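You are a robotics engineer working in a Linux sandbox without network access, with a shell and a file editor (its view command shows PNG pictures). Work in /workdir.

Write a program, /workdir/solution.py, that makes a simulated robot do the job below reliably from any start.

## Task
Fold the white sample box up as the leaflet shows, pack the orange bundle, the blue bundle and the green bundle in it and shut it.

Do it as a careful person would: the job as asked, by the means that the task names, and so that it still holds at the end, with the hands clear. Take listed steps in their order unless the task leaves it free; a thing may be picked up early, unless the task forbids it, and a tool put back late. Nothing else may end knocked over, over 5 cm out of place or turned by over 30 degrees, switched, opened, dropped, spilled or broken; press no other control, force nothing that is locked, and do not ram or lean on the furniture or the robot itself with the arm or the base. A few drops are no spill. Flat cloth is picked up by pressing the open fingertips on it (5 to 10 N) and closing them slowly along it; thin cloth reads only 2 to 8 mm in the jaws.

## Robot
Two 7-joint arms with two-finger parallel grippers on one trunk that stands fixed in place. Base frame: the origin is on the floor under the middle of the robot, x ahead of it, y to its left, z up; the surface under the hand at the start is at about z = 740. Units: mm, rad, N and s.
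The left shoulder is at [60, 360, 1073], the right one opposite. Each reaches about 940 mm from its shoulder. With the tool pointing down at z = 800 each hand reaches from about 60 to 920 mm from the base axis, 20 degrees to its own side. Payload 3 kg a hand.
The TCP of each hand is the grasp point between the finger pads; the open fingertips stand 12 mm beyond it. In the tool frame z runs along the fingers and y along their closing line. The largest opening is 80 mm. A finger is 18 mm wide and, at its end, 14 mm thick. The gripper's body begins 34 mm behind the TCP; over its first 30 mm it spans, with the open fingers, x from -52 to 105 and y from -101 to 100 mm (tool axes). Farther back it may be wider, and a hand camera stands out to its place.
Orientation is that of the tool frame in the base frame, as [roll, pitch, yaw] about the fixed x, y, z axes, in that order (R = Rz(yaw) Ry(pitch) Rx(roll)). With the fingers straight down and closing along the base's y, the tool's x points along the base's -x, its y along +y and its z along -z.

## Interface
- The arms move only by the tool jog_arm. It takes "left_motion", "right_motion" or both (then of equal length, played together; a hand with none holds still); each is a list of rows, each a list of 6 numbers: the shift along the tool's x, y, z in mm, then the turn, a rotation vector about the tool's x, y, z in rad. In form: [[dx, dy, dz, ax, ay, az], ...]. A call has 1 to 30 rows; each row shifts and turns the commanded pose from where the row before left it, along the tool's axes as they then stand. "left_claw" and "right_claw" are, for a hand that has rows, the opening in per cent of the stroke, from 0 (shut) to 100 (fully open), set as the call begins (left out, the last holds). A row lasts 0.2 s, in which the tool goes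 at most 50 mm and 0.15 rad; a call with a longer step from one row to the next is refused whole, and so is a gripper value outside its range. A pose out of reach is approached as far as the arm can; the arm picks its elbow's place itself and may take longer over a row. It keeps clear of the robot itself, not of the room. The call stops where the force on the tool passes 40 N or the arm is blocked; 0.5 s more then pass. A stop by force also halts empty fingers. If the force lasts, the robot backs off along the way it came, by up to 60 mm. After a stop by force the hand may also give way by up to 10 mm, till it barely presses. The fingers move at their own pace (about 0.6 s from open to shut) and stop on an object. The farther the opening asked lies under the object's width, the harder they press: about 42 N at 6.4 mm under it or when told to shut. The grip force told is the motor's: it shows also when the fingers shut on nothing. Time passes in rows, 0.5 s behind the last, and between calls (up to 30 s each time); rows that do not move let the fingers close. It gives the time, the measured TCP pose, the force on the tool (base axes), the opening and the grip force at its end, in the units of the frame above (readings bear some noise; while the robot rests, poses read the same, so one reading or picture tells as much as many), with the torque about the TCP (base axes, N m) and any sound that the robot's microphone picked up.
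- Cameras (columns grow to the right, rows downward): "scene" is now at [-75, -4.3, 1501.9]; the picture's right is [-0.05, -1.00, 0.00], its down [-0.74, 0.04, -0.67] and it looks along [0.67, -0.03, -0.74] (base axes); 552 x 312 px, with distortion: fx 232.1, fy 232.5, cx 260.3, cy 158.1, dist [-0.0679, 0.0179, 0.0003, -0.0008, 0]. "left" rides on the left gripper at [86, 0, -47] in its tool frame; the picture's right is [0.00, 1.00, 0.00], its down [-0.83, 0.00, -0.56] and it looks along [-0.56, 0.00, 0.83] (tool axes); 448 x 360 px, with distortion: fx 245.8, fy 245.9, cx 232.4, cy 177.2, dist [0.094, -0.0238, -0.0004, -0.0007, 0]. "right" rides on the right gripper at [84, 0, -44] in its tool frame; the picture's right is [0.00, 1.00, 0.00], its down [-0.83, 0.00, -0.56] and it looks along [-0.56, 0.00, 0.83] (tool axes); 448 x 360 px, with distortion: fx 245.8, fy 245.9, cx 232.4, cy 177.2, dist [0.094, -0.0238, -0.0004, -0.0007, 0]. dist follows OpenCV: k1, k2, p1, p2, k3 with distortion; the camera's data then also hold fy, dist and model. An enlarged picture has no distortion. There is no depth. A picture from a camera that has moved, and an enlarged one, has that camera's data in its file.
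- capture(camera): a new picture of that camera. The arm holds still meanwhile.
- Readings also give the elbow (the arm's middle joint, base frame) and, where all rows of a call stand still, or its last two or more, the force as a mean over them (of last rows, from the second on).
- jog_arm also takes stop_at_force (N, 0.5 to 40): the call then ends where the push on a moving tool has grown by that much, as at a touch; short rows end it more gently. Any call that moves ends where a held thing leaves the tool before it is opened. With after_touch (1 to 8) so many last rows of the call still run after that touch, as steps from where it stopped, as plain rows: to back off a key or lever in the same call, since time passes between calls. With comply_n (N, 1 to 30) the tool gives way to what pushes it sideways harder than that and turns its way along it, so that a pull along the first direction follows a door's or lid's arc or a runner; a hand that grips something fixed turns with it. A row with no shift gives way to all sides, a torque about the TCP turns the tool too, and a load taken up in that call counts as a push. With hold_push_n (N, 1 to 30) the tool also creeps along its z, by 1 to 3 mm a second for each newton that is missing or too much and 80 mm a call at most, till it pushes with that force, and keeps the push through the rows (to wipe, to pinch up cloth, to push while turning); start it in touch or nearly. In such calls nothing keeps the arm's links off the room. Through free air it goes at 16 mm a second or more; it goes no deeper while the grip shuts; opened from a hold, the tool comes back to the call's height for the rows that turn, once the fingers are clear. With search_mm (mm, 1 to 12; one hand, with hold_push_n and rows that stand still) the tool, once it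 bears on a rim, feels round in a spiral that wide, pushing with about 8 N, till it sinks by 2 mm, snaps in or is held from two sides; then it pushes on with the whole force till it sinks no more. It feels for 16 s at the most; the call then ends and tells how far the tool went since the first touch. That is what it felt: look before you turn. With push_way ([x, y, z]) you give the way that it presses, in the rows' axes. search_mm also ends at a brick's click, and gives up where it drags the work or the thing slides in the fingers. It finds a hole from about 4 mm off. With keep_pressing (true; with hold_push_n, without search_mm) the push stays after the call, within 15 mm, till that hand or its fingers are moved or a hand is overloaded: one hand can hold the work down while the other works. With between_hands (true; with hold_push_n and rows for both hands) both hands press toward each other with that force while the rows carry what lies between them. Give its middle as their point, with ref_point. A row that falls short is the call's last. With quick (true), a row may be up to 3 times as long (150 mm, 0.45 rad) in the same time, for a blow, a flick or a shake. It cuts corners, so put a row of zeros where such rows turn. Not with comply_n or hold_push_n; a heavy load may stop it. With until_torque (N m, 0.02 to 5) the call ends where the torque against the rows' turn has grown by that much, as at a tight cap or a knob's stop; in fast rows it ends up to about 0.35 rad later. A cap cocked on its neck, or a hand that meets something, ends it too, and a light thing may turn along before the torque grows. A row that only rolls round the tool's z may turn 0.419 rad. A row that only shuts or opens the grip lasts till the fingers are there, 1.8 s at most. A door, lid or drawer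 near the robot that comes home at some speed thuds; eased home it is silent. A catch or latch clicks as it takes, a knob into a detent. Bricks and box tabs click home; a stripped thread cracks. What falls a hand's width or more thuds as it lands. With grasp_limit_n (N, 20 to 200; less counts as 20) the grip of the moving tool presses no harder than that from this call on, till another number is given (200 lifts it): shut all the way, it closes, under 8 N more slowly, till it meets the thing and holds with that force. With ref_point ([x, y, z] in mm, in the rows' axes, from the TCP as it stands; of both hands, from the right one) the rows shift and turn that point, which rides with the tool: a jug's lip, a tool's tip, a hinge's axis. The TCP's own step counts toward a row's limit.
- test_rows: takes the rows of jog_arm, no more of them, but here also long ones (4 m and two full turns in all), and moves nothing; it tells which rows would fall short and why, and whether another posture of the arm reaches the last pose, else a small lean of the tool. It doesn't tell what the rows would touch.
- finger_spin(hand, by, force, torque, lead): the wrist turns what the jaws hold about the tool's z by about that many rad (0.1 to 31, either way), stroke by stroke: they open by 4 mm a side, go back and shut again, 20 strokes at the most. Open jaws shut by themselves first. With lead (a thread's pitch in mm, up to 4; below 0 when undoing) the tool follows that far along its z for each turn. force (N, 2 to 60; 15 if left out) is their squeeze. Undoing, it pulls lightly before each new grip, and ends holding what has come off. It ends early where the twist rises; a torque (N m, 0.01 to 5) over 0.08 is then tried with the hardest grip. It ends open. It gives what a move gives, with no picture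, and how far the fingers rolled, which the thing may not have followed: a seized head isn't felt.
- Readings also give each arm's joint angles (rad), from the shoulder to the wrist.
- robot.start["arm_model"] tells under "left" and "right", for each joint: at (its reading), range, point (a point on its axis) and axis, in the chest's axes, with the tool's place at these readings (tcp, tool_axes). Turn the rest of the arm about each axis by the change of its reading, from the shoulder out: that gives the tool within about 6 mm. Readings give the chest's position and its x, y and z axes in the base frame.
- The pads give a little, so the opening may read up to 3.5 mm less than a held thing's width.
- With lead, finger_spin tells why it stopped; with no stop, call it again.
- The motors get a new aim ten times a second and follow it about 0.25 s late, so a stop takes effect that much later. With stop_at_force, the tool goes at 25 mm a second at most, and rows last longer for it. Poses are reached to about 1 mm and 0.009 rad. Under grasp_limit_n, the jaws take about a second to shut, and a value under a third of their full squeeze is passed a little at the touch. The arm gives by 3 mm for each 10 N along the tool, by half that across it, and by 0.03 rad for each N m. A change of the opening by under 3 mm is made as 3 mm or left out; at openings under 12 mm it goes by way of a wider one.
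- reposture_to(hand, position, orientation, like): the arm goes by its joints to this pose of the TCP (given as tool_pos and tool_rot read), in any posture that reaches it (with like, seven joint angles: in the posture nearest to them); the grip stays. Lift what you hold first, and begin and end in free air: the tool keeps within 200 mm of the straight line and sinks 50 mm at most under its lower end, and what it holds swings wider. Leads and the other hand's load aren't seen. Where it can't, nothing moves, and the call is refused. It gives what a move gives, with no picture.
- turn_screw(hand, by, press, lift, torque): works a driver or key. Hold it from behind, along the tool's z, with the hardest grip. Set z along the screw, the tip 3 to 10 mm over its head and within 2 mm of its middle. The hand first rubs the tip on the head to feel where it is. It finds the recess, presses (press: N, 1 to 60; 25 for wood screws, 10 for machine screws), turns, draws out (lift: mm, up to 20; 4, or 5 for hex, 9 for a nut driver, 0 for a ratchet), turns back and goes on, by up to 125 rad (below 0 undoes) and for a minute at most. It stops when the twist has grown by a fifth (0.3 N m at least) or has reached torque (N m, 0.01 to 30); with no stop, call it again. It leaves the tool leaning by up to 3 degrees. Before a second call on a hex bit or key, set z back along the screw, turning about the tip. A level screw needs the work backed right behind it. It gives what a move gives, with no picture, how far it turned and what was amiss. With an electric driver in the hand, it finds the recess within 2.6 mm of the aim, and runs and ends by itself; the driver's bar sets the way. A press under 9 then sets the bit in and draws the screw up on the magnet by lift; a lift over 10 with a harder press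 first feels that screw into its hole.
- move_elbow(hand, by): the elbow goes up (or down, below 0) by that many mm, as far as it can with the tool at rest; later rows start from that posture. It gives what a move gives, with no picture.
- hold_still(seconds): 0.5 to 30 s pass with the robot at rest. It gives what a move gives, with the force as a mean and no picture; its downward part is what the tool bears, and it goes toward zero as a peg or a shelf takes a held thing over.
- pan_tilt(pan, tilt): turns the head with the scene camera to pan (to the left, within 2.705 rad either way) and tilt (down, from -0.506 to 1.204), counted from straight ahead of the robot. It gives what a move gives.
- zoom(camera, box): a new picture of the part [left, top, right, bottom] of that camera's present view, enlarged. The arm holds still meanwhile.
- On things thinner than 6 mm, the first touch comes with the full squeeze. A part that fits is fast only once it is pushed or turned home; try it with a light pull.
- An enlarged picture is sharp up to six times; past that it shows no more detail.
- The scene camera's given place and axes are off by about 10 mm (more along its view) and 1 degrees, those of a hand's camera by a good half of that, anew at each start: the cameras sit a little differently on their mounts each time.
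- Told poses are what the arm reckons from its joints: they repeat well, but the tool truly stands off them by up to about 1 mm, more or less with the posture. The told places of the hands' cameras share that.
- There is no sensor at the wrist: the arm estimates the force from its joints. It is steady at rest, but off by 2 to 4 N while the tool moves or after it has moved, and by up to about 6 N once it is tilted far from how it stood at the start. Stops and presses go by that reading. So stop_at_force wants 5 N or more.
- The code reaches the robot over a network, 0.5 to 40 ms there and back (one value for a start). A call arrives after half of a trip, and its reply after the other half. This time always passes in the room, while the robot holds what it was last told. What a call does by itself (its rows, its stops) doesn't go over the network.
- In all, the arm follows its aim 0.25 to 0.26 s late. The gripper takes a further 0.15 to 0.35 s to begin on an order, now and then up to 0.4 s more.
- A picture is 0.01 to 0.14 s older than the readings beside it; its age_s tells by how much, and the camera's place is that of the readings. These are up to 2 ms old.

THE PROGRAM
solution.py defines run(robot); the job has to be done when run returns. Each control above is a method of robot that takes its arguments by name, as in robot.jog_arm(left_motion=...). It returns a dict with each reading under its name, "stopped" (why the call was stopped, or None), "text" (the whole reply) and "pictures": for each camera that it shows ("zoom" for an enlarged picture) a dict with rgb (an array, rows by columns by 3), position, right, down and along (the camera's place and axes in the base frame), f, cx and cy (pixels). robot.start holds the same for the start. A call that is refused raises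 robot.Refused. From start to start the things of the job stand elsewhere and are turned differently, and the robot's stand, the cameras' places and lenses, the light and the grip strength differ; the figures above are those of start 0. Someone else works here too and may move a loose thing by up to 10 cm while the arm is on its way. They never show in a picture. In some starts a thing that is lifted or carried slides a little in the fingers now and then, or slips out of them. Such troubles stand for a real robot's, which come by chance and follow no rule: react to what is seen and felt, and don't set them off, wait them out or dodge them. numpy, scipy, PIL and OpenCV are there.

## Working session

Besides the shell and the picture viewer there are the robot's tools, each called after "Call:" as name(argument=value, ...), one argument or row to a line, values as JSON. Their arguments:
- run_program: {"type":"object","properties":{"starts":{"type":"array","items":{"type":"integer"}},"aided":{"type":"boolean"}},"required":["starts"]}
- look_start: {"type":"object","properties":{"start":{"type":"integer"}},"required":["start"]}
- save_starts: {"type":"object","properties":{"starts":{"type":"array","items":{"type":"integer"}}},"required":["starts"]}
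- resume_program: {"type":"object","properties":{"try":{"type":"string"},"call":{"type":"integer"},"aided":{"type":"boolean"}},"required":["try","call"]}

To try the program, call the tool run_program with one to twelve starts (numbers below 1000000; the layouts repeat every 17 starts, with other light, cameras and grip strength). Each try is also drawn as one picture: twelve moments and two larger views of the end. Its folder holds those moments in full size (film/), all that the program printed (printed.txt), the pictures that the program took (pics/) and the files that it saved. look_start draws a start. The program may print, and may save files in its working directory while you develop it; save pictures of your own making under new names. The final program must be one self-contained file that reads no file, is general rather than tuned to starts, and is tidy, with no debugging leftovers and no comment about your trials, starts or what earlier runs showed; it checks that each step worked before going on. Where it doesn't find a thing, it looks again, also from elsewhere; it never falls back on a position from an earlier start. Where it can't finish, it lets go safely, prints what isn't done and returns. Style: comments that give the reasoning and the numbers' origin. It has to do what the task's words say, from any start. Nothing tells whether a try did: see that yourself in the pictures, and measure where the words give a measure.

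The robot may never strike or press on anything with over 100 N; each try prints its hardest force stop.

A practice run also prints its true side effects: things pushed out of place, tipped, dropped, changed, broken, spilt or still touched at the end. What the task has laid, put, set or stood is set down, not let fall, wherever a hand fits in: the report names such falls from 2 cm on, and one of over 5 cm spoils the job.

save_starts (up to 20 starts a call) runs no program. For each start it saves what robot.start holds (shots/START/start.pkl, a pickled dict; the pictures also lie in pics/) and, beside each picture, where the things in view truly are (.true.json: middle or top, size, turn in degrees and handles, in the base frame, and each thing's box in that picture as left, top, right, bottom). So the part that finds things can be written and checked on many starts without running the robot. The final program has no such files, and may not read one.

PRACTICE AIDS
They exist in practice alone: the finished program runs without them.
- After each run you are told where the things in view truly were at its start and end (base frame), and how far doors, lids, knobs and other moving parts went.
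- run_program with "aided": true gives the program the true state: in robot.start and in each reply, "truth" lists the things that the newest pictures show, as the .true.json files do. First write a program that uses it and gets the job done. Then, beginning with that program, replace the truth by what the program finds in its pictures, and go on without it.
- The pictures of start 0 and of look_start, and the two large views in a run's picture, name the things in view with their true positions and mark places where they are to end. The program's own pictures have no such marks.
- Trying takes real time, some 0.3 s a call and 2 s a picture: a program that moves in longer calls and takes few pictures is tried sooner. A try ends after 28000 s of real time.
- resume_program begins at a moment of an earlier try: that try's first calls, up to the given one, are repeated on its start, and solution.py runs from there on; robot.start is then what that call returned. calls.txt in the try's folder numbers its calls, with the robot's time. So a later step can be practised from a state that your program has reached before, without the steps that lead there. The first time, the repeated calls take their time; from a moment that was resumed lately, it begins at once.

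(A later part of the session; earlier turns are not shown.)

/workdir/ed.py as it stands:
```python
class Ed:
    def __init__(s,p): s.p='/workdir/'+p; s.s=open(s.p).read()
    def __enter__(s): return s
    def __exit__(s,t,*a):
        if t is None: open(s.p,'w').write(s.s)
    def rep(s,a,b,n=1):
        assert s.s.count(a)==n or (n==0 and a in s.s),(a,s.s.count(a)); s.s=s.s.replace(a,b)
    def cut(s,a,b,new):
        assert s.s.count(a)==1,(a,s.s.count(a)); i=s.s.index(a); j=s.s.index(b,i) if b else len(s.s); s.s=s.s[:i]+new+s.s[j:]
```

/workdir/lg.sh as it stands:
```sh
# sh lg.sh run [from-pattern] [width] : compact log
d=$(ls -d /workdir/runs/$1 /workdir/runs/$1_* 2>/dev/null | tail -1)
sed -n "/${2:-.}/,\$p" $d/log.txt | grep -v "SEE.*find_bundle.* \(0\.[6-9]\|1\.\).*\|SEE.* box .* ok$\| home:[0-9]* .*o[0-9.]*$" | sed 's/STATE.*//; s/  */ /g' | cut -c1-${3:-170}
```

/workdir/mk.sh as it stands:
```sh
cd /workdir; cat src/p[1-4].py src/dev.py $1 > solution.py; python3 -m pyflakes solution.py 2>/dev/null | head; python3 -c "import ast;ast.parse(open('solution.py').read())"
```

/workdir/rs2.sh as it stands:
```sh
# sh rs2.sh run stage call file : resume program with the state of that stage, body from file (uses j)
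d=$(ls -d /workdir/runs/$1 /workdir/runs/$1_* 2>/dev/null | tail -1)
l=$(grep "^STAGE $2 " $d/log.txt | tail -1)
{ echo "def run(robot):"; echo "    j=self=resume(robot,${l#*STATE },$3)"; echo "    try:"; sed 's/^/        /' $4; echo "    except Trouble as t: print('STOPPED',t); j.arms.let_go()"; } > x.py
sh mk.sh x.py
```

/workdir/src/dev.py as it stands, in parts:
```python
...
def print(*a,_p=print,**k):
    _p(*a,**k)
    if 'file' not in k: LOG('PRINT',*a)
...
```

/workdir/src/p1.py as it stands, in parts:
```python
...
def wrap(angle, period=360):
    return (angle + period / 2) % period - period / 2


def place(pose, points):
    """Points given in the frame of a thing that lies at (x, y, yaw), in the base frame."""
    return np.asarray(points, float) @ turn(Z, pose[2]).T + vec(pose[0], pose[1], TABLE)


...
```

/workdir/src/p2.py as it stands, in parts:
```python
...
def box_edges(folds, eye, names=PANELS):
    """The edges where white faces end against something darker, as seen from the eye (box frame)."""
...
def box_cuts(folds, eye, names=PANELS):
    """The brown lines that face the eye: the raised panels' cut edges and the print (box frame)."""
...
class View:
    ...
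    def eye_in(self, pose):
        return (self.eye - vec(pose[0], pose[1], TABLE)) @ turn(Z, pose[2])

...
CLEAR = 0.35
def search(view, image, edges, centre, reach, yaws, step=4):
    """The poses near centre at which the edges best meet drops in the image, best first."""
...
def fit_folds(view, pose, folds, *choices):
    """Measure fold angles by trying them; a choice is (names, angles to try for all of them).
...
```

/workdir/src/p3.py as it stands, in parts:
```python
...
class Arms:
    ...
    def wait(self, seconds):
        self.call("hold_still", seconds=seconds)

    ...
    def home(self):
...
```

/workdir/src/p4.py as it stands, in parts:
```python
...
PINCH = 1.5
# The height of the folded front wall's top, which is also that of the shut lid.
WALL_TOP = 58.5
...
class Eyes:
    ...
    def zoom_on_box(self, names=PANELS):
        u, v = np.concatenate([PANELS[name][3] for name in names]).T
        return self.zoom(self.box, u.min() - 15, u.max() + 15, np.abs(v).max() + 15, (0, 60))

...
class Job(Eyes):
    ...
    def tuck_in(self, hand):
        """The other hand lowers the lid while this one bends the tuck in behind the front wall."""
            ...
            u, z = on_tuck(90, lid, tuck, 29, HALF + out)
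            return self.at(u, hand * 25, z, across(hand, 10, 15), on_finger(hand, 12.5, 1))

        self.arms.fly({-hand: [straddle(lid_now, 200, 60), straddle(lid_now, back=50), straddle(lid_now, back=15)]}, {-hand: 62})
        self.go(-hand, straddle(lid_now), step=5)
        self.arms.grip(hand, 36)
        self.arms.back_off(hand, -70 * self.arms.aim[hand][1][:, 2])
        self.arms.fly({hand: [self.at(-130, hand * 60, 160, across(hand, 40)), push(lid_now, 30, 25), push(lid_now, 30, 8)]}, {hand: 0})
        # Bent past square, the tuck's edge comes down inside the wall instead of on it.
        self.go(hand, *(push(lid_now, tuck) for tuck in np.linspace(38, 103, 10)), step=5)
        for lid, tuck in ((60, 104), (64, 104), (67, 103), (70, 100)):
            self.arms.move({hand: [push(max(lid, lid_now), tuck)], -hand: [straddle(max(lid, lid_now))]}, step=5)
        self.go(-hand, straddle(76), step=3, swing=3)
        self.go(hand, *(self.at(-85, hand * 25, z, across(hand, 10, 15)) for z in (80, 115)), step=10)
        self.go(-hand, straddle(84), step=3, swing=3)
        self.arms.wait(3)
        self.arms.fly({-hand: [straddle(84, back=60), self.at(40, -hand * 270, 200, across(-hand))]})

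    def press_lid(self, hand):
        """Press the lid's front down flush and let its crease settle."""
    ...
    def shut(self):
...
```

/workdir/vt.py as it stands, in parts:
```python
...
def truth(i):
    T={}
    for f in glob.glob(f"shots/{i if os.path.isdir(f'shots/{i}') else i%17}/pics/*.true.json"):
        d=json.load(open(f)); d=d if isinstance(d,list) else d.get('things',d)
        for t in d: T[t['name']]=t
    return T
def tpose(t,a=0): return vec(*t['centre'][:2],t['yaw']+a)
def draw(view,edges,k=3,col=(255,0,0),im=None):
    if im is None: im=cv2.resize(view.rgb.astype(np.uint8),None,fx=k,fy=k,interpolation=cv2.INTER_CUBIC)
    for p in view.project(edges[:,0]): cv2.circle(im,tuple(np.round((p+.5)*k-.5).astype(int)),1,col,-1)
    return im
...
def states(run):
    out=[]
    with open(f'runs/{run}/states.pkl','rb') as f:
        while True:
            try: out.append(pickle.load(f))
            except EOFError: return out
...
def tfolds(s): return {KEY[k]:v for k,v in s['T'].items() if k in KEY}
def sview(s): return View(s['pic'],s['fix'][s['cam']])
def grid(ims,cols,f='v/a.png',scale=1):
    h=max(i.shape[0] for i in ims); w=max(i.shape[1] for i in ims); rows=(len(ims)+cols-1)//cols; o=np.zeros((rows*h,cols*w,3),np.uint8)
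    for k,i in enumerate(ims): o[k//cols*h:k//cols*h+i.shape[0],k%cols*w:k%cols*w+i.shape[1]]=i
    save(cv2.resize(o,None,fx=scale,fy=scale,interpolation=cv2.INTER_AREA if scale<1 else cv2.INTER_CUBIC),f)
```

```bash
cd /workdir && cat vt.py t8.py t9.py; cat off.py | head -80; cat o2.py
```

```text
import os,json,glob,time,pickle,sys,re
for p in ('p1','p2'): exec(open(f'src/{p}.py').read())
np.set_printoptions(precision=2,suppress=True,linewidth=200)
def load(f):
    c=json.load(open(f.replace('.png','.json'))); c['rgb']=cv2.imread(f)[:,:,::-1].copy(); return c
def truth(i):
    T={}
    for f in glob.glob(f"shots/{i if os.path.isdir(f'shots/{i}') else i%17}/pics/*.true.json"):
        d=json.load(open(f)); d=d if isinstance(d,list) else d.get('things',d)
        for t in d: T[t['name']]=t
    return T
def tpose(t,a=0): return vec(*t['centre'][:2],t['yaw']+a)
def draw(view,edges,k=3,col=(255,0,0),im=None):
    if im is None: im=cv2.resize(view.rgb.astype(np.uint8),None,fx=k,fy=k,interpolation=cv2.INTER_CUBIC)
    for p in view.project(edges[:,0]): cv2.circle(im,tuple(np.round((p+.5)*k-.5).astype(int)),1,col,-1)
    return im
def save(im,f='v/a.png'): cv2.imwrite(f,np.ascontiguousarray(im[:,:,::-1]))
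def states(run):
    out=[]
    with open(f'runs/{run}/states.pkl','rb') as f:
        while True:
            try: out.append(pickle.load(f))
            except EOFError: return out
KEY={'RF':('ear',-1,-1),'RB':('ear',-1,1),'LF':('ear',1,-1),'LB':('ear',1,1),'RS':('side',-1),'LS':('side',1),'FW':'front wall','WT':'wall top','IW':'inner wall','BW':'back wall','LID':'lid','TK':'tuck','RW':('wing',-1),'LW':('wing',1)}
def tfolds(s): return {KEY[k]:v for k,v in s['T'].items() if k in KEY}
def sview(s): return View(s['pic'],s['fix'][s['cam']])
def grid(ims,cols,f='v/a.png',scale=1):
    h=max(i.shape[0] for i in ims); w=max(i.shape[1] for i in ims); rows=(len(ims)+cols-1)//cols; o=np.zeros((rows*h,cols*w,3),np.uint8)
    for k,i in enumerate(ims): o[k//cols*h:k//cols*h+i.shape[0],k%cols*w:k%cols*w+i.shape[1]]=i
    save(cv2.resize(o,None,fx=scale,fy=scale,interpolation=cv2.INTER_AREA if scale<1 else cv2.INTER_CUBIC),f)
exec(open('vt.py').read())
from collections import defaultdict
R=defaultdict(list)
for run in sorted(glob.glob('runs/046*')+glob.glob('runs/05*')):
  last=None
  for s in states(run[5:]):
    F=tfolds(s)
    if 'zoom' not in s['where'] or 'tuck' not in F or not({'look_at_box','confirm_box'}&set(s['where']) or F['lid']>80 and '046' in run): continue
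    stage='shut' if F['lid']>80 else 'tuck' if F['tuck']>20 else 'front' if F['front wall']>80 else 'ears' if F['ear',1,1]>50 else 'flat'
    G=dict(s['folds'])
    if stage=='tuck': G['tuck']=50
    if stage=='shut': G.update({'back wall':87,'lid':92,'tuck':88})
    if 'wall top' in G: G.update({'wall top':82,'inner wall':98})
    v=sview(s); tb=vec(*s['T']['box'][:3]); tb+=[.5,.5*np.sign(tb[1]),.5*np.sign(tb[2]) if tb[2] else 0]
    for tag,un in(('all',()),('rest',['tuck'] if stage=='tuck' else ['back wall','lid','tuck',('wing',1),('wing',-1)] if stage=='shut' else None)):
        if un is None: continue
        p,sh=fit_box(v,G,tb+[2.5,-2,.7],unsure=un); R[stage,'confirm' if 'confirm_box' in s['where'] else 'look',tag].append((*wrap(p-tb),sh))
        if np.abs(wrap(p-tb)).max()>2.5 or sh<.45: print(run[5:],s['call'],stage,tag,s['where'][-4],wrap(p-tb),'%.2f'%sh)
for k in sorted(R):
    a=np.array(R[k]); print(k,len(a),'mean',a.mean(0),'min',a.min(0),'max',a.max(0))
exec(open('vt.py').read())
ims=[]
for a in sys.argv[1:]:
    run,c=a.split(':'); s=[s for s in states(run) if s['call']==int(c)][0]
    v=sview(s); tb=vec(*s['T']['box'][:3])+[.5,.5*np.sign(s['T']['box'][1]),0]; F=dict(s['folds']); eye=v.eye_in(tb); k=2 if len(sys.argv)<4 else 1.4
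    print(a,s['where'][-5:],s['T'],F)
    im=cv2.resize(v.rgb.astype(np.uint8),None,fx=k,fy=k,interpolation=cv2.INTER_CUBIC)
    for E,fn in((box_edges(F,eye),v.steps),(box_cuts(F,eye),v.ridges)):
      P=place(tb,E); f,n,h=fn(P,1.5)
      draw(v,P[h>CLEAR],k,(0,255,0),im); draw(v,P[h<=CLEAR],k,(255,0,0),im)
    ims.append(im)
grid(ims,1 if len(ims)<3 else 2)
"""offline kinematic run of the whole job with vision replaced by truth"""
import sys
exec(open('vt.py').read())
for p in('p3','p4'): exec(open(f'src/{p}.py').read())
import fake,traceback,os
ALL=os.environ.get('ALL')
class F(fake.Fake):
    def reposture_to(s,hand,position,orientation,like):
        R=Rotation.from_euler('xyz',orientation).as_matrix(); s.q[hand],e=fake.ik(hand,np.array(like),np.array(position),R,40); s.cmd[hand]=(np.array(position),R); return s.reply()
    def jog_arm(s,**k):
        for h in('left','right'):
            for r in k.get(h+'_motion',[]): assert np.linalg.norm(r[:3])<=50 and np.linalg.norm(r[3:])<=.15,r
        r=super().jog_arm(**k)
        for h in('left','right'):
            if k.get('grasp_limit_n')==25 and h+'_motion' in k: r[h+'_opening']=44
        r['heard']='click, click'; return r
def fit_folds(v,b,f,*c): return f,1
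class O(Job):
    def picture(s,c): return None
    def zoom_on_box(s,*a): return None
    def look_at_box(s,*c): pass
    def measure(s,*c):
        if c[0][0]==['back wall']: s.folds.update({'back wall':88,'lid':92})
    def zoom(s,*a): return 1
    def confirm_box(s): pass
    def look_at_bundles(s): s.arms.home()
    def bundle_near(s,c,p,*a): return p
    def hold_down(s,hand,u,v,axes,force,z=3): s.go(hand,*(s.at(u,v,z+a,axes) for a in(15,0)))
    def move_bundle(s,c,h,g,level=0):
        s.lies[c]=(0,0); Job.move_bundle(s,c,h,g,level)
        if not level: print('   aside',c,h,s.bundles[c].round(),'->',g.round()); s.bundles[c]=g
def sim(i,box=None,verbose=True):
    st=pickle.load(open(f'shots/{i}/start.pkl','rb')); T=truth(i); f=F(st); j=O(f)
    j.box=tpose(T['white sample box'],90) if box is None else box; j.bundles={c:tpose(T[c+' bundle']) for c in COLOURS}
    m={0:(473,-22),1:(424,-72),2:(424,-72),3:(473,-72),4:(424,-22),5:(473,-122),6:(424,-22),7:(424,-72),8:(424,-22),9:(473,28),10:(473,78),11:(424,-72),12:(473,78),13:(473,78),14:(424,-72),15:(424,-72),16:(473,28)}[i]
    j.mat=vec(m[0]+2,m[1]-3,0); j.mat_half=310
    global calibrate; calibrate=lambda shots,p:(p,j.fix,1); j.scene=type('S',(),{'correct':lambda s,f:0})()
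    j.arms.home(); f.reset(); out={}
    for n in('calibrated','fold_sides','fold_ears','fold_front','fold_lid_flaps','pack','shut'):
        getattr(j,n)(); out[n]=(f.clr,max(f.short.values()),f.lim,f.low,f.q4); r=f.report()
        if verbose and (ALL or out[n][0][0]<17 or out[n][1]>1 or out[n][2][0]<.15 or n=='fold_ears'): print(i,'%-14s'%n,r[:-9],j.box.round())
    return out,j,f
TILT=float(os.environ.get('TILT',15))
def one(i):
    import io,contextlib
    b=io.StringIO()
    with contextlib.redirect_stdout(b):
        try: sim(i)
        except Exception: print(i,'EXC',traceback.format_exc()[-300:])
    return b.getvalue()
if __name__=='__main__':
    from multiprocessing import Pool
    for r in Pool(2).imap(one,list(map(int,sys.argv[1:]))): print(r,end='')
"""offline check of a body file (b.py) at several box places"""
import sys
exec(open('off.py').read().split('def sim(')[0])
for x,y in [eval(a) for a in sys.argv[1:]] or [(526,-50),(526,0.1),(526,-120),(526,120)]:
    st=pickle.load(open('shots/7/start.pkl','rb')); f=F(st); j=self=O(f); j.box=vec(x,y,0); j.mat=vec(424,-72,0); j.mat_half=310; j.arms.home(); f.reset(); LOG=lambda *a:0
    exec(open('b.py').read()); print(x,y,f.report())
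```

```bash
cd /workdir && python3 - <<'E'
from ed import Ed
with Ed('src/p4.py') as e:
    e.rep("for lid, tuck in ((60, 104), (64, 104), (67, 103), (70, 100)):","for lid, tuck in ((60, OVER), (64, OVER), (67, OVER - 3), (70, 101)):")
    e.rep("# The height of the folded front wall's top,","OVER = 112\n# The height of the folded front wall's top,")
E
cat > b.py <<'E'
globals()['OVER']=122
self.folds.update({"back wall": 87, "lid": 55})
self.tuck_in(1); self.press_lid(1); self.arms.home(); self.arms.wait(20); self.zoom_on_box()
E
sh rs2.sh 054_start10 shut 357 b.py; grep -n "^35[5-9]" runs/054_start10/calls.txt | cut -c1-120
```

```text
355:355 556.7 s jog_arm
356:356 561.0 s jog_arm
357:357 563.9 s jog_arm
358:358 566.6 s jog_arm
359:359 567.3 s jog_arm
```

Call:
resume_program(
  try="054_start10",
  call=356,
  aided=true,
)

```text
start 10: the program ran to its end; ended at 574 s after 8 calls; force stops 1, the hardest at 54 N; side effects: none; picture: runs/055_start10/film.png
truly, at the start (base frame, mm): white sample box middle [591.0, 33.0, 741.0], turned -94.0 degrees; orange bundle middle [690.0, 269.0, 748.0], turned 0.0 degrees; white sample box inside top [592.0, 33.0, 743.0], turned -94.0 degrees; blue bundle middle [639.0, -231.0, 748.0], turned 1.0 degrees; green bundle middle [686.0, 350.0, 748.0], turned 8.0 degrees; white sample box right back ear middle [668.0, -125.0, 741.0], turned to 0.0 degrees (shut 90.0, open 0.0); white sample box right side middle [581.0, -120.0, 741.0], turned to 0.0 degrees (shut 90.0, open 0.0); white sample box right lid wing middle [756.0, -119.0, 741.0], turned to 0.0 degrees (shut 90.0, open 0.0); wire staple middle [645.0, -305.0, 757.0], turned -90.0 degrees; wire staple middle [690.0, -305.0, 757.0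], turned -90.0 degrees; wire staple middle [600.0, -305.0, 757.0], turned -90.0 degrees; white sample box right front ear middle [494.0, -114.0, 741.0], turned to -0.0 degrees (shut 90.0, open 0.0); white sample box left front ear middle [513.0, 191.0, 741.0], turned to -0.0 degrees (shut 90.0, open 0.0); white sample box back wall middle [679.0, 28.0, 741.0], turned to -0.0 degrees (shut 90.0, open 0.0); white sample box left side middle [600.0, 186.0, 741.0], turned to 0.0 degrees (shut 90.0, open 0.0); white sample box lid middle [761.0, 22.0, 741.0], turned to -0.0 degrees (shut 90.0, open 0.0)
truly, at the end (base frame, mm): white sample box middle [530.0, 99.0, 741.0], turned -82.0 degrees; orange bundle middle [541.0, 101.0, 751.0], turned -84.0 degrees; white sample box inside top [532.0, 99.0, 743.0], turned -82.0 degrees; blue bundle middle [545.0, 102.0, 767.0], turned 97.0 degrees; green bundle middle [543.0, 102.0, 783.0], turned -83.0 degrees; white sample box right lid wing middle [668.0, -4.0, 837.0], turned to 96.4 degrees (shut 90.0, open 0.0); white sample box lid flap middle [697.0, 121.0, 888.0], turned to 48.4 degrees (shut 90.0, open 0.0); white sample box right back ear middle [602.0, 11.0, 768.0], turned to 86.9 degrees (shut 90.0, open 0.0); white sample box lid middle [665.0, 117.0, 823.0], turned to 5.6 degrees (shut 90.0, open 0.0); white sample box wall top middle [472.0, 92.0, 795.0], turned to 81.9 degrees (shut 90.0, open 0.0); white sample box right side middle [547.0, -26.0, 768.0], turned to 90.1 degrees (shut 90.0, open 0.0); white sample box inner wall middle [476.0, 92.0, 769.0], turned to 97.2 degrees (shut 90.0, open 0.0); white sample box front wall middle [469.0, 91.0, 768.0], turned to 89.5 degrees (shut 90.0, open 0.0); white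 sample box left front ear middle [460.0, 188.0, 768.0], turned to 89.6 degrees (shut 90.0, open 0.0); white sample box back wall middle [610.0, 110.0, 760.0], turned to 44.8 degrees (shut 90.0, open 0.0); white sample box left lid wing middle [636.0, 234.0, 837.0], turned to 97.0 degrees (shut 90.0, open 0.0)
truly, parts that move: white sample box right back ear turns from 90 (shut) to 0 (open) degrees: 0 at the start, -53 to 148.6 on the way, 86.9 at the end; white sample box right side turns from 90 (shut) to 0 (open) degrees: 0 at the start, 0 to 153.1 on the way, 90.1 at the end; white sample box right lid wing turns from 90 (shut) to 0 (open) degrees: 0 at the start, 0 to 162 on the way, 96.4 at the end; white sample box right front ear turns from 90 (shut) to 0 (open) degrees: -0 at the start, -53.1 to 148.1 on the way, 89.6 at the end; white sample box left front ear turns from 90 (shut) to 0 (open) degrees: -0 at the start, -62.2 to 147.9 on the way, 89.6 at the end; white sample box back wall turns from 90 (shut) to 0 (open) degrees: -0 at the start, -0.3 to 90.4 on the way, 44.8 at the end; white sample box left side turns from 90 (shut) to 0 (open) degrees: 0 at the start, 0 to 155.9 on the way, 90 at the end; white sample box lid turns from 90 (shut) to 0 (open) degrees: -0 at the start, -0 to 17 on the way, 5.6 at the end
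STOPPED stopped in row 11 (right hand): the force on the tool passed its limit at 54 N (the readings are from after the stop); the commanded pose is now the measured one
```

Call:
resume_program(
  try="054_start10",
  call=357,
  aided=true,
)

```text
start 10: the program ran to its end; ended at 635 s after 27 calls; force stops 0; side effects: none; picture: runs/056_start10/film.png
truly, at the start (base frame, mm): white sample box middle [591.0, 33.0, 741.0], turned -94.0 degrees; orange bundle middle [690.0, 269.0, 748.0], turned 0.0 degrees; white sample box inside top [592.0, 33.0, 743.0], turned -94.0 degrees; blue bundle middle [639.0, -231.0, 748.0], turned 1.0 degrees; green bundle middle [686.0, 350.0, 748.0], turned 8.0 degrees; white sample box right back ear middle [668.0, -125.0, 741.0], turned to 0.0 degrees (shut 90.0, open 0.0); white sample box right side middle [581.0, -120.0, 741.0], turned to 0.0 degrees (shut 90.0, open 0.0); white sample box right lid wing middle [756.0, -119.0, 741.0], turned to 0.0 degrees (shut 90.0, open 0.0); wire staple middle [645.0, -305.0, 757.0], turned -90.0 degrees; wire staple middle [690.0, -305.0, 757.0], turned -90.0 degrees; wire staple middle [600.0, -305.0, 757.0], turned -90.0 degrees; white sample box right front ear middle [494.0, -114.0, 741.0], turned to -0.0 degrees (shut 90.0, open 0.0); white sample box left front ear middle [513.0, 191.0, 741.0], turned to -0.0 degrees (shut 90.0, open 0.0); white sample box back wall middle [679.0, 28.0, 741.0], turned to -0.0 degrees (shut 90.0, open 0.0); white sample box left side middle [600.0, 186.0, 741.0], turned to 0.0 degrees (shut 90.0, open 0.0); white sample box lid middle [761.0, 22.0, 741.0], turned to -0.0 degrees (shut 90.0, open 0.0)
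truly, at the end (base frame, mm): white sample box middle [528.0, 25.0, 741.0], turned -91.0 degrees; orange bundle middle [531.0, 25.0, 751.0], turned -91.0 degrees; blue bundle middle [535.0, 25.0, 767.0], turned 89.0 degrees; green bundle middle [532.0, 25.0, 783.0], turned -91.0 degrees; notched rail middle [570.0, -505.0, 753.0], turned -90.0 degrees; wire staple middle [600.0, -305.0, 757.0], turned -90.0 degrees; scrap tray middle [540.0, 560.0, 752.0], turned -90.0 degrees; black thumb nut middle [650.0, 458.0, 747.0], turned -90.0 degrees; wire staple middle [645.0, -305.0, 757.0], turned -90.0 degrees; wire staple middle [690.0, -305.0, 757.0], turned -90.0 degrees; black thumb nut middle [720.0, 458.0, 747.0], turned -90.0 degrees; clamp bar middle [720.0, 515.0, 744.0], turned 0.0 degrees; white sample box left side middle [530.0, 152.0, 768.0], turned to 90.0 degrees (shut 90.0, open 0.0); white sample box left lid wing middle [534.0, 145.0, 776.0], turned to 95.9 degrees (shut 90.0, open 0.0); black thumb nut middle [790.0, 458.0, 747.0], turned -90.0 degrees; white sample box left back ear middle [588.0, 121.0, 768.0], turned to 89.5 degrees (shut 90.0, open 0.0)
truly, parts that move: white sample box right back ear turns from 90 (shut) to 0 (open) degrees: 0 at the start, 0 to 90.1 on the way, 89.5 at the end; white sample box right side turns from 90 (shut) to 0 (open) degrees: 0 at the start, 0 to 90.1 on the way, 90.1 at the end; white sample box right lid wing turns from 90 (shut) to 0 (open) degrees: 0 at the start, 0 to 96.4 on the way, 95.2 at the end; white sample box right front ear turns from 90 (shut) to 0 (open) degrees: -0 at the start, -0 to -0 on the way, -0 at the end; white sample box left front ear turns from 90 (shut) to 0 (open) degrees: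 -0 at the start, -0 to -0 on the way, -0 at the end; white sample box back wall turns from 90 (shut) to 0 (open) degrees: -0 at the start, -0 to 90.5 on the way, 87.6 at the end; white sample box left side turns from 90 (shut) to 0 (open) degrees: 0 at the start, 0 to 90 on the way, 90 at the end; white sample box lid turns from 90 (shut) to 0 (open) degrees: -0 at the start, -0 to 91.9 on the way, 91.9 at the end
```

```bash
cd /workdir && sh lg.sh 056 . 170 | sed 's/ \(or\|bl\|gr\)=([^)]*)//g; s/ [LR][BF]=[0-9.]*//g'; tail -1 runs/056_start10/log.txt
```

```text
#358 t564 picture:738 capture box=(529,26,1,0) LW=97.1 TK=37.2 WT=81.9 LS=90.0 LID=55.2 IW=97.2 FW=89.5 L
#359 t567 tuck_in:1415 r F[4 0 5] d[1. 0.4 0.8] o61.6 RS=90.1
#360 t568 tuck_in:1416 r F[ 8 1 16] d[2.9 0.3 5.6] o63.7 LID=55.9 BW=86.6 TK=34.3
#361 t570 tuck_in:1417 l F[-1 0 -2] d[-3.8 0.7 -1.9] o36.0 BW=90.5 TK=38.7
#362 t573 tuck_in:1418 l F[-2 0 -3] d[ 4.9 -0.1 -0. ] o36.0 box=(528,26,1,0)
#363 t576 tuck_in:1419 l F[ 0 0 -2] d[-0.2 -0.8 0. ] o0.0
#364 t578 tuck_in:1421 l F[-7 2 2] d[-1.7 -1.1 1.5] o0.0 box=(528,25,0,0) TK=93.2 LID=62.8 BW=85.8
#365 t580 tuck_in:1423 l F[-8 2 2] d[-2.2 -1. 1.1] o0.0 r F[8 1 2] d[ 1.3 -1.1 -0.1] o62.6 box=(527,25,0,0) TK=112.4 LID=68.6 BW=84.7
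#366 t580 tuck_in:1423 l F[-9 1 0] d[-2.5 -0.8 1.3] o0.0 r F[ 8 -2 3] d[ 1.7 -1.2 -0.1] o62.6 box=(528,25,-1,0) gr=(533,25,783,
#367 t581 tuck_in:1423 l F[-7 2 3] d[-2. -0.6 1. ] o0.0 r F[ 8 -2 1] d[ 1.7 -1.7 -0. ] o62.6 box=(529,25,-1,0) TK=107.2 LID=74.
#368 t582 tuck_in:1423 l F[-2 2 1] d[ 0. -0.2 0.2] o0.0 r F[5 0 2] d[ 0.3 -1.1 -0.1] o61.9 TK=97.0 LID=75.4 BW=87.6
#369 t584 tuck_in:1424 r F[6 1 5] d[ 0.8 -0.6 2.7] o61.6 box=(528,25,-1,0) TK=97.7 LID=76.3 BW=88.6
#370 t585 tuck_in:1425 l F[-1 0 -2] d[-0.2 -0.7 0.2] o0.0 LID=77.4 BW=89.3
#371 t586 tuck_in:1426 r F[4 1 4] d[-0.2 -0.4 1.3] o61.6 LID=84.4 BW=90.5 TK=95.0
#372 t590 tuck_in:1427 hold_still
#373 t592 tuck_in:1428 r F[ 0 0 -2] d[-0.2 -0.5 0. ] o61.6 TK=92.6 LID=85.1 BW=87.0
#374 t593 press_lid:1435 l F[ 1 1 -2] d[-0.5 -1.2 0.5] o0.0
#375 t596 press_lid:1437 l F[0 2 1] d[ 0. -1. -0.] o0.0 LID=91.9 TK=87.8 LW=95.9 BW=87.6 RW=95.2
#376 t604 press_lid:1438 hold_still
#377 t605 press_lid:1439 l F[-1 2 -1] d[-0.2 -1. -0.4] o0.0
#378 t606 press_lid:1440 l F[ 0 -1 0] d[ 0.3 0.1 -0.3] o0.0
#383 t636 ? hold_still
#383 t636 ? hold_still
```

```bash
cd /workdir && python3 - <<'E'
from ed import Ed
with Ed('src/p4.py') as e:
    e.rep("for lid, tuck in ((60, OVER), (64, OVER), (67, OVER - 3), (70, 101)):","for lid, tuck in ((60, 114), (64, 114), (67, 110), (70, 101)):")
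    e.rep("OVER = 112\n","")
    e.rep("        # Bent past square, the tuck's edge comes down inside the wall instead of on it.\n",
          "        # At 96 degrees the tuck's edge just grazes the wall as it comes down.  The arms' give\n        # takes 10 from the aim, so 114 leaves it 6 mm of room.\n")
E
python3 - <<'E'
exec(open('vt.py').read())
for s in states('054_start10'):
    if s['call']>379: print(s['call'],s['cam'],s['where'][-5:],s['box'],s['T']['box'],{k:v for k,v in s['folds'].items() if k in('back wall','lid','tuck')})
E
```

```text
383 scene ['done', 'look_at_box', 'zoom_on_box', 'zoom', '_call'] [528.33  25.42   1.19] (522, 25, -2, 0) {'tuck': 88, 'back wall': 87.5, 'lid': 92}
384 scene ['attempt', 'done', 'zoom_on_box', 'zoom', '_call'] [522.24  24.9   -2.25] (522, 25, -2, 0) {'tuck': 88, 'back wall': 87.5, 'lid': 92}
385 scene ['measure', 'close_views', 'zoom_on_box', 'zoom', '_call'] [522.24  24.9   -2.25] (522, 25, -2, 0) {'tuck': 88, 'back wall': 87.5, 'lid': 77}
389 scene ['raise_lid', 'confirm_box', 'zoom_on_box', 'zoom', '_call'] [522.24  24.9   -2.25] (522, 25, -2, 0) {'tuck': 50, 'back wall': np.int64(30), 'lid': 57}
398 scene ['done', 'look_at_box', 'zoom_on_box', 'zoom', '_call'] [531.84  24.65  -2.49] (522, 24, -2, 0) {'tuck': 88, 'back wall': 87.5, 'lid': 92}
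399 scene ['attempt', 'done', 'zoom_on_box', 'zoom', '_call'] [522.37  23.7   -1.71] (522, 24, -2, 0) {'tuck': 88, 'back wall': 87.5, 'lid': 92}
400 scene ['measure', 'close_views', 'zoom_on_box', 'zoom', '_call'] [522.37  23.7   -1.71] (522, 24, -2, 0) {'tuck': 88, 'back wall': 87.5, 'lid': 77}
404 scene ['raise_lid', 'confirm_box', 'zoom_on_box', 'zoom', '_call'] [522.37  23.7   -1.71] (522, 24, -2, 0) {'tuck': 50, 'back wall': np.int64(30), 'lid': 57}
413 scene ['done', 'look_at_box', 'zoom_on_box', 'zoom', '_call'] [532.26  23.49  -1.97] (522, 23, -1, 0) {'tuck': 88, 'back wall': 87.5, 'lid': 92}
414 scene ['attempt', 'done', 'zoom_on_box', 'zoom', '_call'] [522.52  22.19  -1.21] (522, 23, -1, 0) {'tuck': 88, 'back wall': 87.5, 'lid': 92}
415 scene ['measure', 'close_views', 'zoom_on_box', 'zoom', '_call'] [522.52  22.19  -1.21] (522, 23, -1, 0) {'tuck': 88, 'back wall': 87.5, 'lid': 77}
```

```bash
cd /workdir && cat > t10.py <<'E'
exec(open('vt.py').read())
S={s['call']:s for s in states('054_start10')}
ims=[]
for c in (385,389):
    s=S[c]; v=sview(s); tb=s['box']; F=tfolds(s); eye=v.eye_in(tb); k=1.3
    im=cv2.resize(v.rgb.astype(np.uint8),None,fx=k,fy=k,interpolation=cv2.INTER_CUBIC)
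    for E,fn in((box_edges(F,eye),v.steps),(box_cuts(F,eye),v.ridges)):
      P=place(tb,E); f,n,h=fn(P,1.5)
      draw(v,P[h>CLEAR],k,(0,255,0),im); draw(v,P[h<=CLEAR],k,(255,0,0),im)
    ims.append(im)
grid(ims,2)
s=S[385]; v=sview(s); F=dict(s['folds']); names=['back wall','lid','tuck',('wing',1),('wing',-1)]
for bw in (24,30,36,42,48,54,60):
    print(bw,[ '%.2f'%fit_folds(v,s['box'],F,(['back wall'],[bw]),(['lid'],[t-bw]),(['tuck'],[50,56]),(names[3:],[96]))[1] for t in (80,83,86,87,89,92)])
E
python3 t10.py
```

```text
24 ['0.32', '0.10', '0.38', '0.39', '0.30', '0.30']
30 ['0.12', '0.14', '0.64', '0.58', '0.30', '0.29']
36 ['0.16', '0.44', '0.69', '0.44', '0.62', '0.21']
42 ['0.22', '0.33', '0.61', '0.61', '0.58', '-0.01']
48 ['0.23', '0.25', '0.48', '0.53', '0.46', '-0.10']
54 ['0.21', '0.22', '0.37', '0.34', '0.36', '-0.10']
60 ['0.10', '0.22', '0.26', '0.06', '0.25', '-0.06']
```

View /workdir/v/a.png

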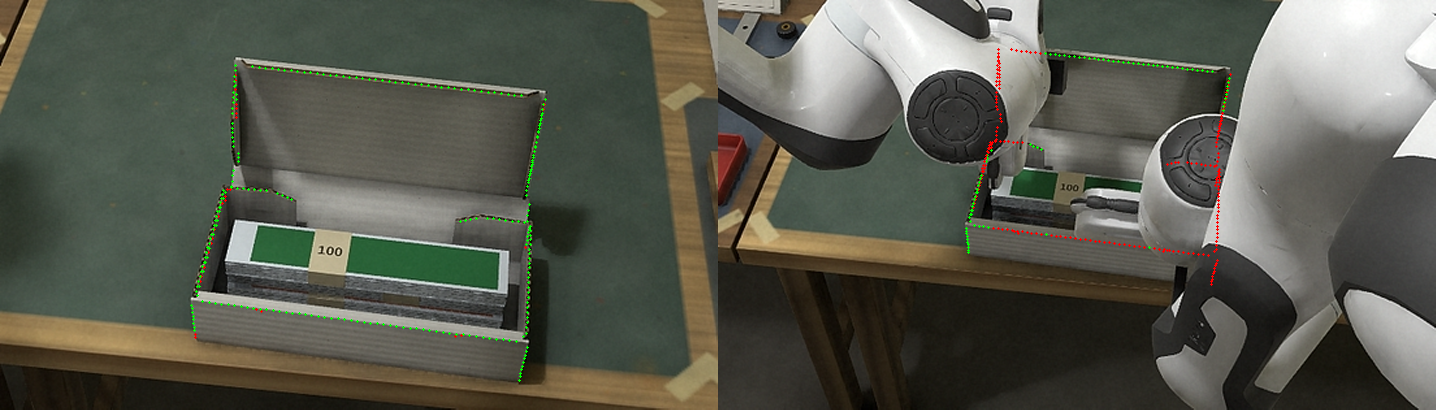

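```bash
cd /workdir && grep -h "SEE confirm_box\|SEE aimed" runs/054*/log.txt | sed 's/.*\] \(0\.[0-9]*\) err/\1/' | sort | head -14; echo; sh lg.sh 054_start11 "STAGE fold_front" 170 | sed 's/ \(or\|bl\|gr\)=([^)]*)//g' | grep -v "SEE" | head -64
```

```text
0.22 [ 9.3 -0.9 -0.5] BAD
0.22 [ 9.8 -1.   0. ] BAD
0.38 [-1.6  1.2 -0.1] ok
0.47 [-1.8  1.5 -0. ] ok
0.53 [ 0.5 -0.8  0.1] ok
0.55 [-0.7  1.7  0.3] ok
0.56 [-0.4  1.9  0.4] ok
0.57 [-1.3  0.6 -0.2] ok
0.57 [-2.6  1.6 -0.2] BAD
0.58 [-0.3 -0.9  0.2] ok
0.58 [-1.5  0.7 -0.2] ok
0.58 [-1.6  0.6 -0.2] ok
0.58 [-2.1  1.5  0.5] ok
0.59 [-0.5 -0.9  0.2] ok

STAGE fold_front call 183 
#184 t307 roll_front:1232 l F[1 2 0] d[ 0.3 -0.3 -0.4] o0.0 r F[-2 1 0] d[ 0.6 -0.1 -0.5] o80.0
#185 t309 hold_down:925 r F[-1 0 7] d[0.5 0.7 3.2] o80.0
#186 t311 hold_down:927 r F[-7 -4 26] d[0.5 0.7 3. ] o80.0
#188 t312 roll_front:1237 l F[1 3 0] d[-0.6 0.1 -0.8] o0.0
#189 t318 roll_front:1238 l F[-3 2 1] d[-0.8 -0.7 0.6] o0.0 IW=7.4 WT=8.3 LF=86.9 FW=70.0 RS=87.9 LS=85.7 RF=87.7
#190 t320 roll_front:1239 l F[ 1 1 -2] d[-1. -0.1 0. ] o0.0 IW=1.4 WT=1.4 FW=31.6 LF=85.0 RF=85.4
#191 t322 roll_front:1240 l F[ 0 1 -2] d[-1.1 -0.1 0.3] o40.0
#192 t324 roll_front:1243 r F[-2 0 0] d[ -0.6 -1. -10.9] o80.0
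#193 t326 hold_down:925 r F[-3 0 6] d[0.5 0.1 3.2] o80.0
#194 t327 hold_down:927 r F[-8 -3 22] d[0.6 0.1 3. ] o80.0
#195 t332 roll_front:1245 l F[-5 5 7] d[-3. -0.3 1.6] o40.0 box=(529,-119,0,0) LF=94.6 WT=45.2 IW=12.2 FW=90.8 LS=85.2
#196 t333 roll_front:1247 l F[-6 6 7] d[-1.7 -0.6 2.9] o40.0 LF=95.6 WT=61.7
#197 t334 roll_front:1247 l F[-4 5 11] d[-1.5 -0.6 4.5] o40.0 LF=97.8 WT=78.3 LS=87.3
#198 t334 roll_front:1247 l F[-3 4 18] d[-1.8 -0.6 7.2] o40.8 WT=81.1 IW=17.1 LS=88.4
#199 t335 roll_front:1247 l F[0 2 9] d[-0.6 -0.4 3.7] o40.8 LF=93.4 WT=97.2 IW=21.3 LS=90.5
#200 t337 roll_front:1248 l F[0 2 8] d[ 1.3 -0.8 3.4] o34.4 LF=92.5 IW=39.5 WT=98.5
#201 t338 roll_front:1249 l F[2 1 4] d[ 1.5 -0.1 2.6] o31.2 LF=91.3 IW=52.7
#202 t340 roll_front:1250 l F[4 0 5] d[ 2.3 -0.4 2.8] o31.2 LF=90.2 IW=58.9
#203 t341 roll_front:1251 l F[-4 1 4] d[ 4.6 -0.9 5. ] o24.0 box=(530,-119,0,1) BW=0.6 IW=80.5 WT=83.0 STOP stopped in row 3 (right hand): the force on the tool passed it
PRINT While trying to lock the front wall: stopped in row 3 (right hand): the force on the tool passed its limit at 40 N (the readings are from after the stop); the comma
#204 t343 let_go:635 l F[-1 1 0] d[0.3 0.1 0. ] o39.6 box=(536,-119,0,0) LF=89.6 BW=-0.0 IW=108.4 FW=89.8 WT=69.8
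#205 t344 let_go:636 l F[-1 1 -2] d[ 0.9 0.5 -2.1] o39.6
#206 t345 let_go:637 l F[ 0 2 -1] d[ 0. -0.2 0.4] o39.6 RS=90.6
#207 t347 let_go:635 r F[-1 2 0] d[0. 0. 0.] o80.0
#208 t348 let_go:636 r F[-2 3 0] d[ 0.3 0.3 -0.5] o80.0
#209 t349 let_go:637 r F[-2 2 0] d[-0.4 -0.8 0.2] o80.0
#210 t352 home:642 l F[ 1 0 -1] d[ 0.3 0.8 -1. ] o39.6 r F[-2 1 0] d[-0.4 0.9 -0.9] o80.0 RF=89.6
#212 t356 roll_front:1232 l F[1 2 0] d[-0.4 0.4 -0.2] o0.0 r F[-1 2 0] d[-0.4 1.3 -0.4] o80.0
#213 t358 hold_down:925 r F[-2 0 8] d[0.2 0.6 3.3] o80.0
#214 t360 hold_down:927 r F[-7 -4 25] d[0.2 0.6 3.1] o80.0
#216 t361 roll_front:1237 l F[1 3 0] d[ 0. 0.3 -0.6] o0.0
#217 t366 roll_front:1238 l F[ 0 2 -1] d[0.6 0.7 0.1] o0.0 IW=107.8
#218 t369 roll_front:1239 l F[ 2 2 -1] d[0.4 1.1 0. ] o0.0
#219 t372 roll_front:1240 l F[ 3 2 -1] d[-0. 1. 0.3] o40.0 box=(537,-119,0,0)
#220 t372 roll_front:1243 r F[0 0 1] d[ -0.3 0. -10.3] o80.0 box=(536,-119,0,0)
#221 t375 hold_down:925 r F[-3 -1 7] d[-0. 0. 3.2] o80.0
#222 t376 hold_down:927 r F[-8 -4 20] d[-0. 0. 3.] o80.0
#223 t381 roll_front:1245 l F[0 2 0] d[0. 0.7 0.1] o40.0 box=(537,-119,0,0) IW=107.2
#224 t382 roll_front:1247 l F[1 2 0] d[-0.4 0.7 0.7] o40.0
#225 t383 roll_front:1247 l F[ 1 1 -1] d[-0.6 0.2 0.3] o40.0
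#226 t384 roll_front:1247 l F[1 1 0] d[-0.6 0.9 0. ] o40.0
#227 t385 roll_front:1247 l F[1 2 0] d[-0.4 0.5 0.5] o40.0
#228 t386 roll_front:1248 l F[1 2 0] d[-0.8 0.4 0.5] o34.0
#229 t388 roll_front:1249 l F[0 0 1] d[-0.4 1. -0.1] o30.0
#230 t390 roll_front:1250 l F[-1 2 1] d[ 0.3 0.6 -0.3] o30.0
#231 t391 roll_front:1251 l F[-5 1 3] d[-0.6 0.5 0.4] o12.0 box=(540,-119,-1,0) FW=90.4 IW=111.0 WT=69.0 RB=85.8 LB=86.6
#232 t393 roll_front:1255 l F[ 9 -4 -1] d[4.5 0.6 1.1] o10.4 box=(539,-119,0,1) BW=1.0
#233 t394 roll_front:1255 l F[ 8 -3 0] d[4.5 0.7 0.2] o9.6
#234 t396 roll_front:1255 l F[ 9 -4 -4] d[ 3.4 1. -1.9] o9.2 box=(538,-118,0,0) BW=0.3
#235 t397 roll_front:1255 l F[10 -1 2] d[4.8 1.1 1.2] o10.0 box=(538,-118,0,2) BW=1.6 IW=104.7 WT=75.7
#236 t398 roll_front:1255 l F[9 0 4] d[5.4 1.1 2.1] o12.4 IW=100.5 WT=80.0 HEARD click, click
#237 t400 roll_front:1255 l F[ 8 -1 6] d[5.3 1. 2.4] o15.6 box=(538,-118,0,1) IW=99.5 WT=81.0
#238 t403 roll_front:1256 l F[-1 1 1] d[5.7 0.9 4.1] o36.4 box=(538,-118,0,0) BW=0.0 IW=98.5 FW=89.5
#239 t405 roll_front:1258 l F[-1 1 -1] d[-1.3 0.2 -4.7] o36.4
#240 t406 roll_front:1259 r F[-1 -1 0] d[-0.5 -1.1 -8.5] o80.0
STAGE fold_lid_flaps call 243 
#250 t415 lift_flap:1121 l F[-1 1 -1] d[-0.1 0. -2.2] o0.0 r F[0 0 1] d[ 0.9 -0.1 -0.1] o70.0
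#251 t416 lift_flap:1121 l F[ 0 1 -1] d[ 0.2 0.5 -0.1] o0.0
#252 t418 hold_down:925 r F[-4 0 9] d[ 1.3 -0.8 3.2] o70.4
#253 t419 hold_down:927 r F[-12 -4 30] d[ 1.3 -0.8 3. ] o70.4
#255 t421 lift_edge:943 l F[0 2 0] d[-0.4 0. 0.8] o0.0
#256 t423 lift_edge:945 l F[-4 4 6] d[-0.2 -0.4 2.7] o0.0
#257 t424 lift_edge:947 l F[-1 2 -1] d[ 0.2 -0.1 0.2] o0.0
```

```bash
cd /workdir && for r in runs/046* runs/050* runs/054*; do echo -n "${r##*/} "; grep "roll_front" $r/log.txt | grep -v SEE | grep -A1 -B1 -m1 " o\(1[0-9]\|2[0-4]\|9\)\.[0-9] " | sed 's/  */ /g; s/ \(or\|bl\|gr\)=([^)]*)//g; s/ [LR][BFS]=[0-9.]*//g; s/#[0-9]* t[0-9]* [a-z_]*:[0-9]*//; s/STOP.*/STOP/; s/box=([^)]*)//' | head -2 | tr '\n' '|'; sed -n '/STAGE fold_front/,$p' $r/log.txt | grep -m1 "SEE confirm" | sed 's/.*err//'; done
```

```text
046_start1  l F[4 2 5] d[ 2.9 -0.1 2.3] o30.6 IW=58.8| l F[-5 3 11] d[-1.4 -0.1 3.7] o12.0  IW=110.5 WT=69.6| [-0.4 -0.8 -0. ] ok
046_start13  r F[3 1 5] d[1. 1. 2.8] o29.6 IW=58.8| r F[ 0 -2 8] d[0.4 0.8 3.9] o21.2 IW=91.2 WT=76.2| [ 0.6 -1.  -0.2] ok
046_start2  l F[ 3 -1 5] d[ 2. -0.1 2.7] o25.2 IW=76.1 FW=89.9 WT=86.6| l F[-13 4 13] d[-3.8 0. 3.6] o10.9  IW=109.7 FW=90.5 WT=70.4| [-0.4  0.4  0.2] ok
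046_start5  l F[4 1 2] d[1.4 0. 3.7] o29.4 IW=58.8| l F[-9 4 8] d[-3. -0.3 4.7] o12.0  IW=109.4 WT=70.7| [ 0.5 -0.3  0. ] ok
050_start18  l F[0 0 8] d[1.6 0.2 2.2] o30.1 IW=61.3| l F[-9 6 12] d[-1.5 -0.1 3.1] o12.0  IW=109.8 FW=90.5 WT=70.3| [-1.3  0.5 -0.3] ok
050_start21  l F[ 3 -1 6] d[2. 0.1 2.6] o29.4 IW=59.0| l F[-4 1 11] d[0. 0.4 3.9] o18.6 IW=98.8 WT=71.9| [-0.6  0.8  0.2] ok
050_start3  l F[ 4 -1 4] d[ 1.9 -0.1 1.2] o31.5 IW=58.8| l F[-6 2 14] d[-2. -0.2 3.1] o12.0  IW=110.7 WT=69.3| [0.5 0.9 0.1] ok
050_start6  l F[ 3 -1 5] d[2.7 1.5 1.3] o30.7 IW=58.9| l F[-7 2 12] d[-0.7 1.8 2.7] o11.9  IW=110.2 WT=69.9| [-0.8  1.5 -0.4] ok
050_start7  l F[ 2 -2 6] d[2.7 0.7 2.5] o30.1 IW=58.7| l F[-11 4 14] d[-0.6 0.7 3.8] o11.9  IW=109.8 WT=70.3| [-0.8  1.3  0.1] ok
050_start8  l F[7 1 9] d[2.2 0.1 3.1] o27.3 IW=65.6 FW=88.9 WT=95.0| l F[0 2 9] d[-0.5 0.1 3.2] o24.5 IW=72.9 FW=89.4 WT=89.3| [0.1 0.4 0.1] ok
054_start10  r F[4 0 5] d[ 1.9 -0.4 3.4] o27.0  IW=66.6 FW=88.9 WT=94.2| r F[-2 0 5] d[-2.1 -0.4 3.9] o20.2 IW=90.5 FW=90.5 WT=76.6| [-0.4 -0.9  0. ] ok
054_start11  l F[4 0 5] d[ 2.3 -0.4 2.8] o31.2 IW=58.9| l F[-4 1 4] d[ 4.6 -0.9 5. ] o24.0  BW=0.6 IW=80.5 WT=83.0 STOP| [-2.9  0.9 -0.1] BAD
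054_start7 054_start9  l F[4 1 6] d[ 3.7 -0. 2.2] o30.8 IW=58.8| l F[5 2 6] d[ 3.1 -0.2 2.9] o23.8 IW=82.6 FW=90.2 WT=81.9| [-0.5  0.8  0.3] ok
```

```bash
cd /workdir && cat > t11.py <<'E'
exec(open('vt.py').read())
for run in sorted(glob.glob('runs/046*')+glob.glob('runs/050*')+glob.glob('runs/054*')):
    S=states(run[5:]); i=int(run.split('start')[1]); T=truth(i)['white sample box']
    L=[l for l in open(run+'/log.txt') if 'calibrate [' in l]
    p=np.array(re.search(r'\[(.*?)\]',L[0].split('calibrate [')[1].join('[ ').replace('[ ','['))[1].split(),float) if 0 else np.array(L[0].split('[')[1].split(']')[0].split(),float)
    E=[np.array(l.split('err [')[1].split(']')[0].split(),float) for l in open(run+'/log.txt') if 'look_at_box box' in l]
    print(run[5:],wrap(p-tpose(T,90)),L[0].split()[-1],'later',np.median(E,0),T['centre'])
E
python3 t11.py
```

```text
046_start1 [ 0.7 -0.9  0.2] 0.89 later [ 0.  -0.5 -0.1] [582.0, -143.0, 741.0]
046_start13 [ 1.1 -0.9 -0.4] 0.89 later [ 0.6  -1.35 -0.05] [607.0, 37.0, 741.0]
046_start2 [ 0.5 -0.2 -0.3] 0.90 later [-0.2  0.2  0.1] [660.0, -161.0, 741.0]
046_start5 [ 0.1  0.  -0.4] 0.98 later [-0.1   0.55 -0.3 ] [582.0, -170.0, 741.0]
050_start18 [-0.3 -0.5  0.1] 0.90 later [-0.7  0.1  0. ] [582.0, -143.0, 741.0]
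050_start21 [-0.1  0.1  0.3] 0.91 later [-0.8   0.45  0.1 ] [563.0, -58.0, 741.0]
050_start3 [ 0.6 -0.1  0.1] 0.88 later [0.35 0.4  0.15] [587.0, -117.0, 741.0]
050_start6 [-0.9  0.5 -0.1] 0.93 later [-0.9  1.1 -0.1] [573.0, -61.0, 741.0]
050_start7 [-0.4  1.   0.2] 0.92 later [-0.5  1.5  0.1] [555.0, -131.0, 741.0]
050_start8 [ 0.2  0.  -0.3] 0.96 later [0.3 0.8 0. ] [546.0, -51.0, 741.0]
054_start10 [-0.5 -0.2  0.5] 0.85 later [-0.3 -1.   0.2] [591.0, 33.0, 741.0]
054_start11 [-1.7  0.6 -0.1] 0.81 later [-2.1  1.4 -0.2] [585.0, -101.0, 741.0]
054_start7 [-0.3  0.9  0.3] 0.92 later [-0.7   1.65  0.4 ] [555.0, -131.0, 741.0]
054_start9 [-0.3  0.9 -0.3] 0.89 later [-0.9   0.65 -0.05] [592.0, -16.0, 741.0]
```

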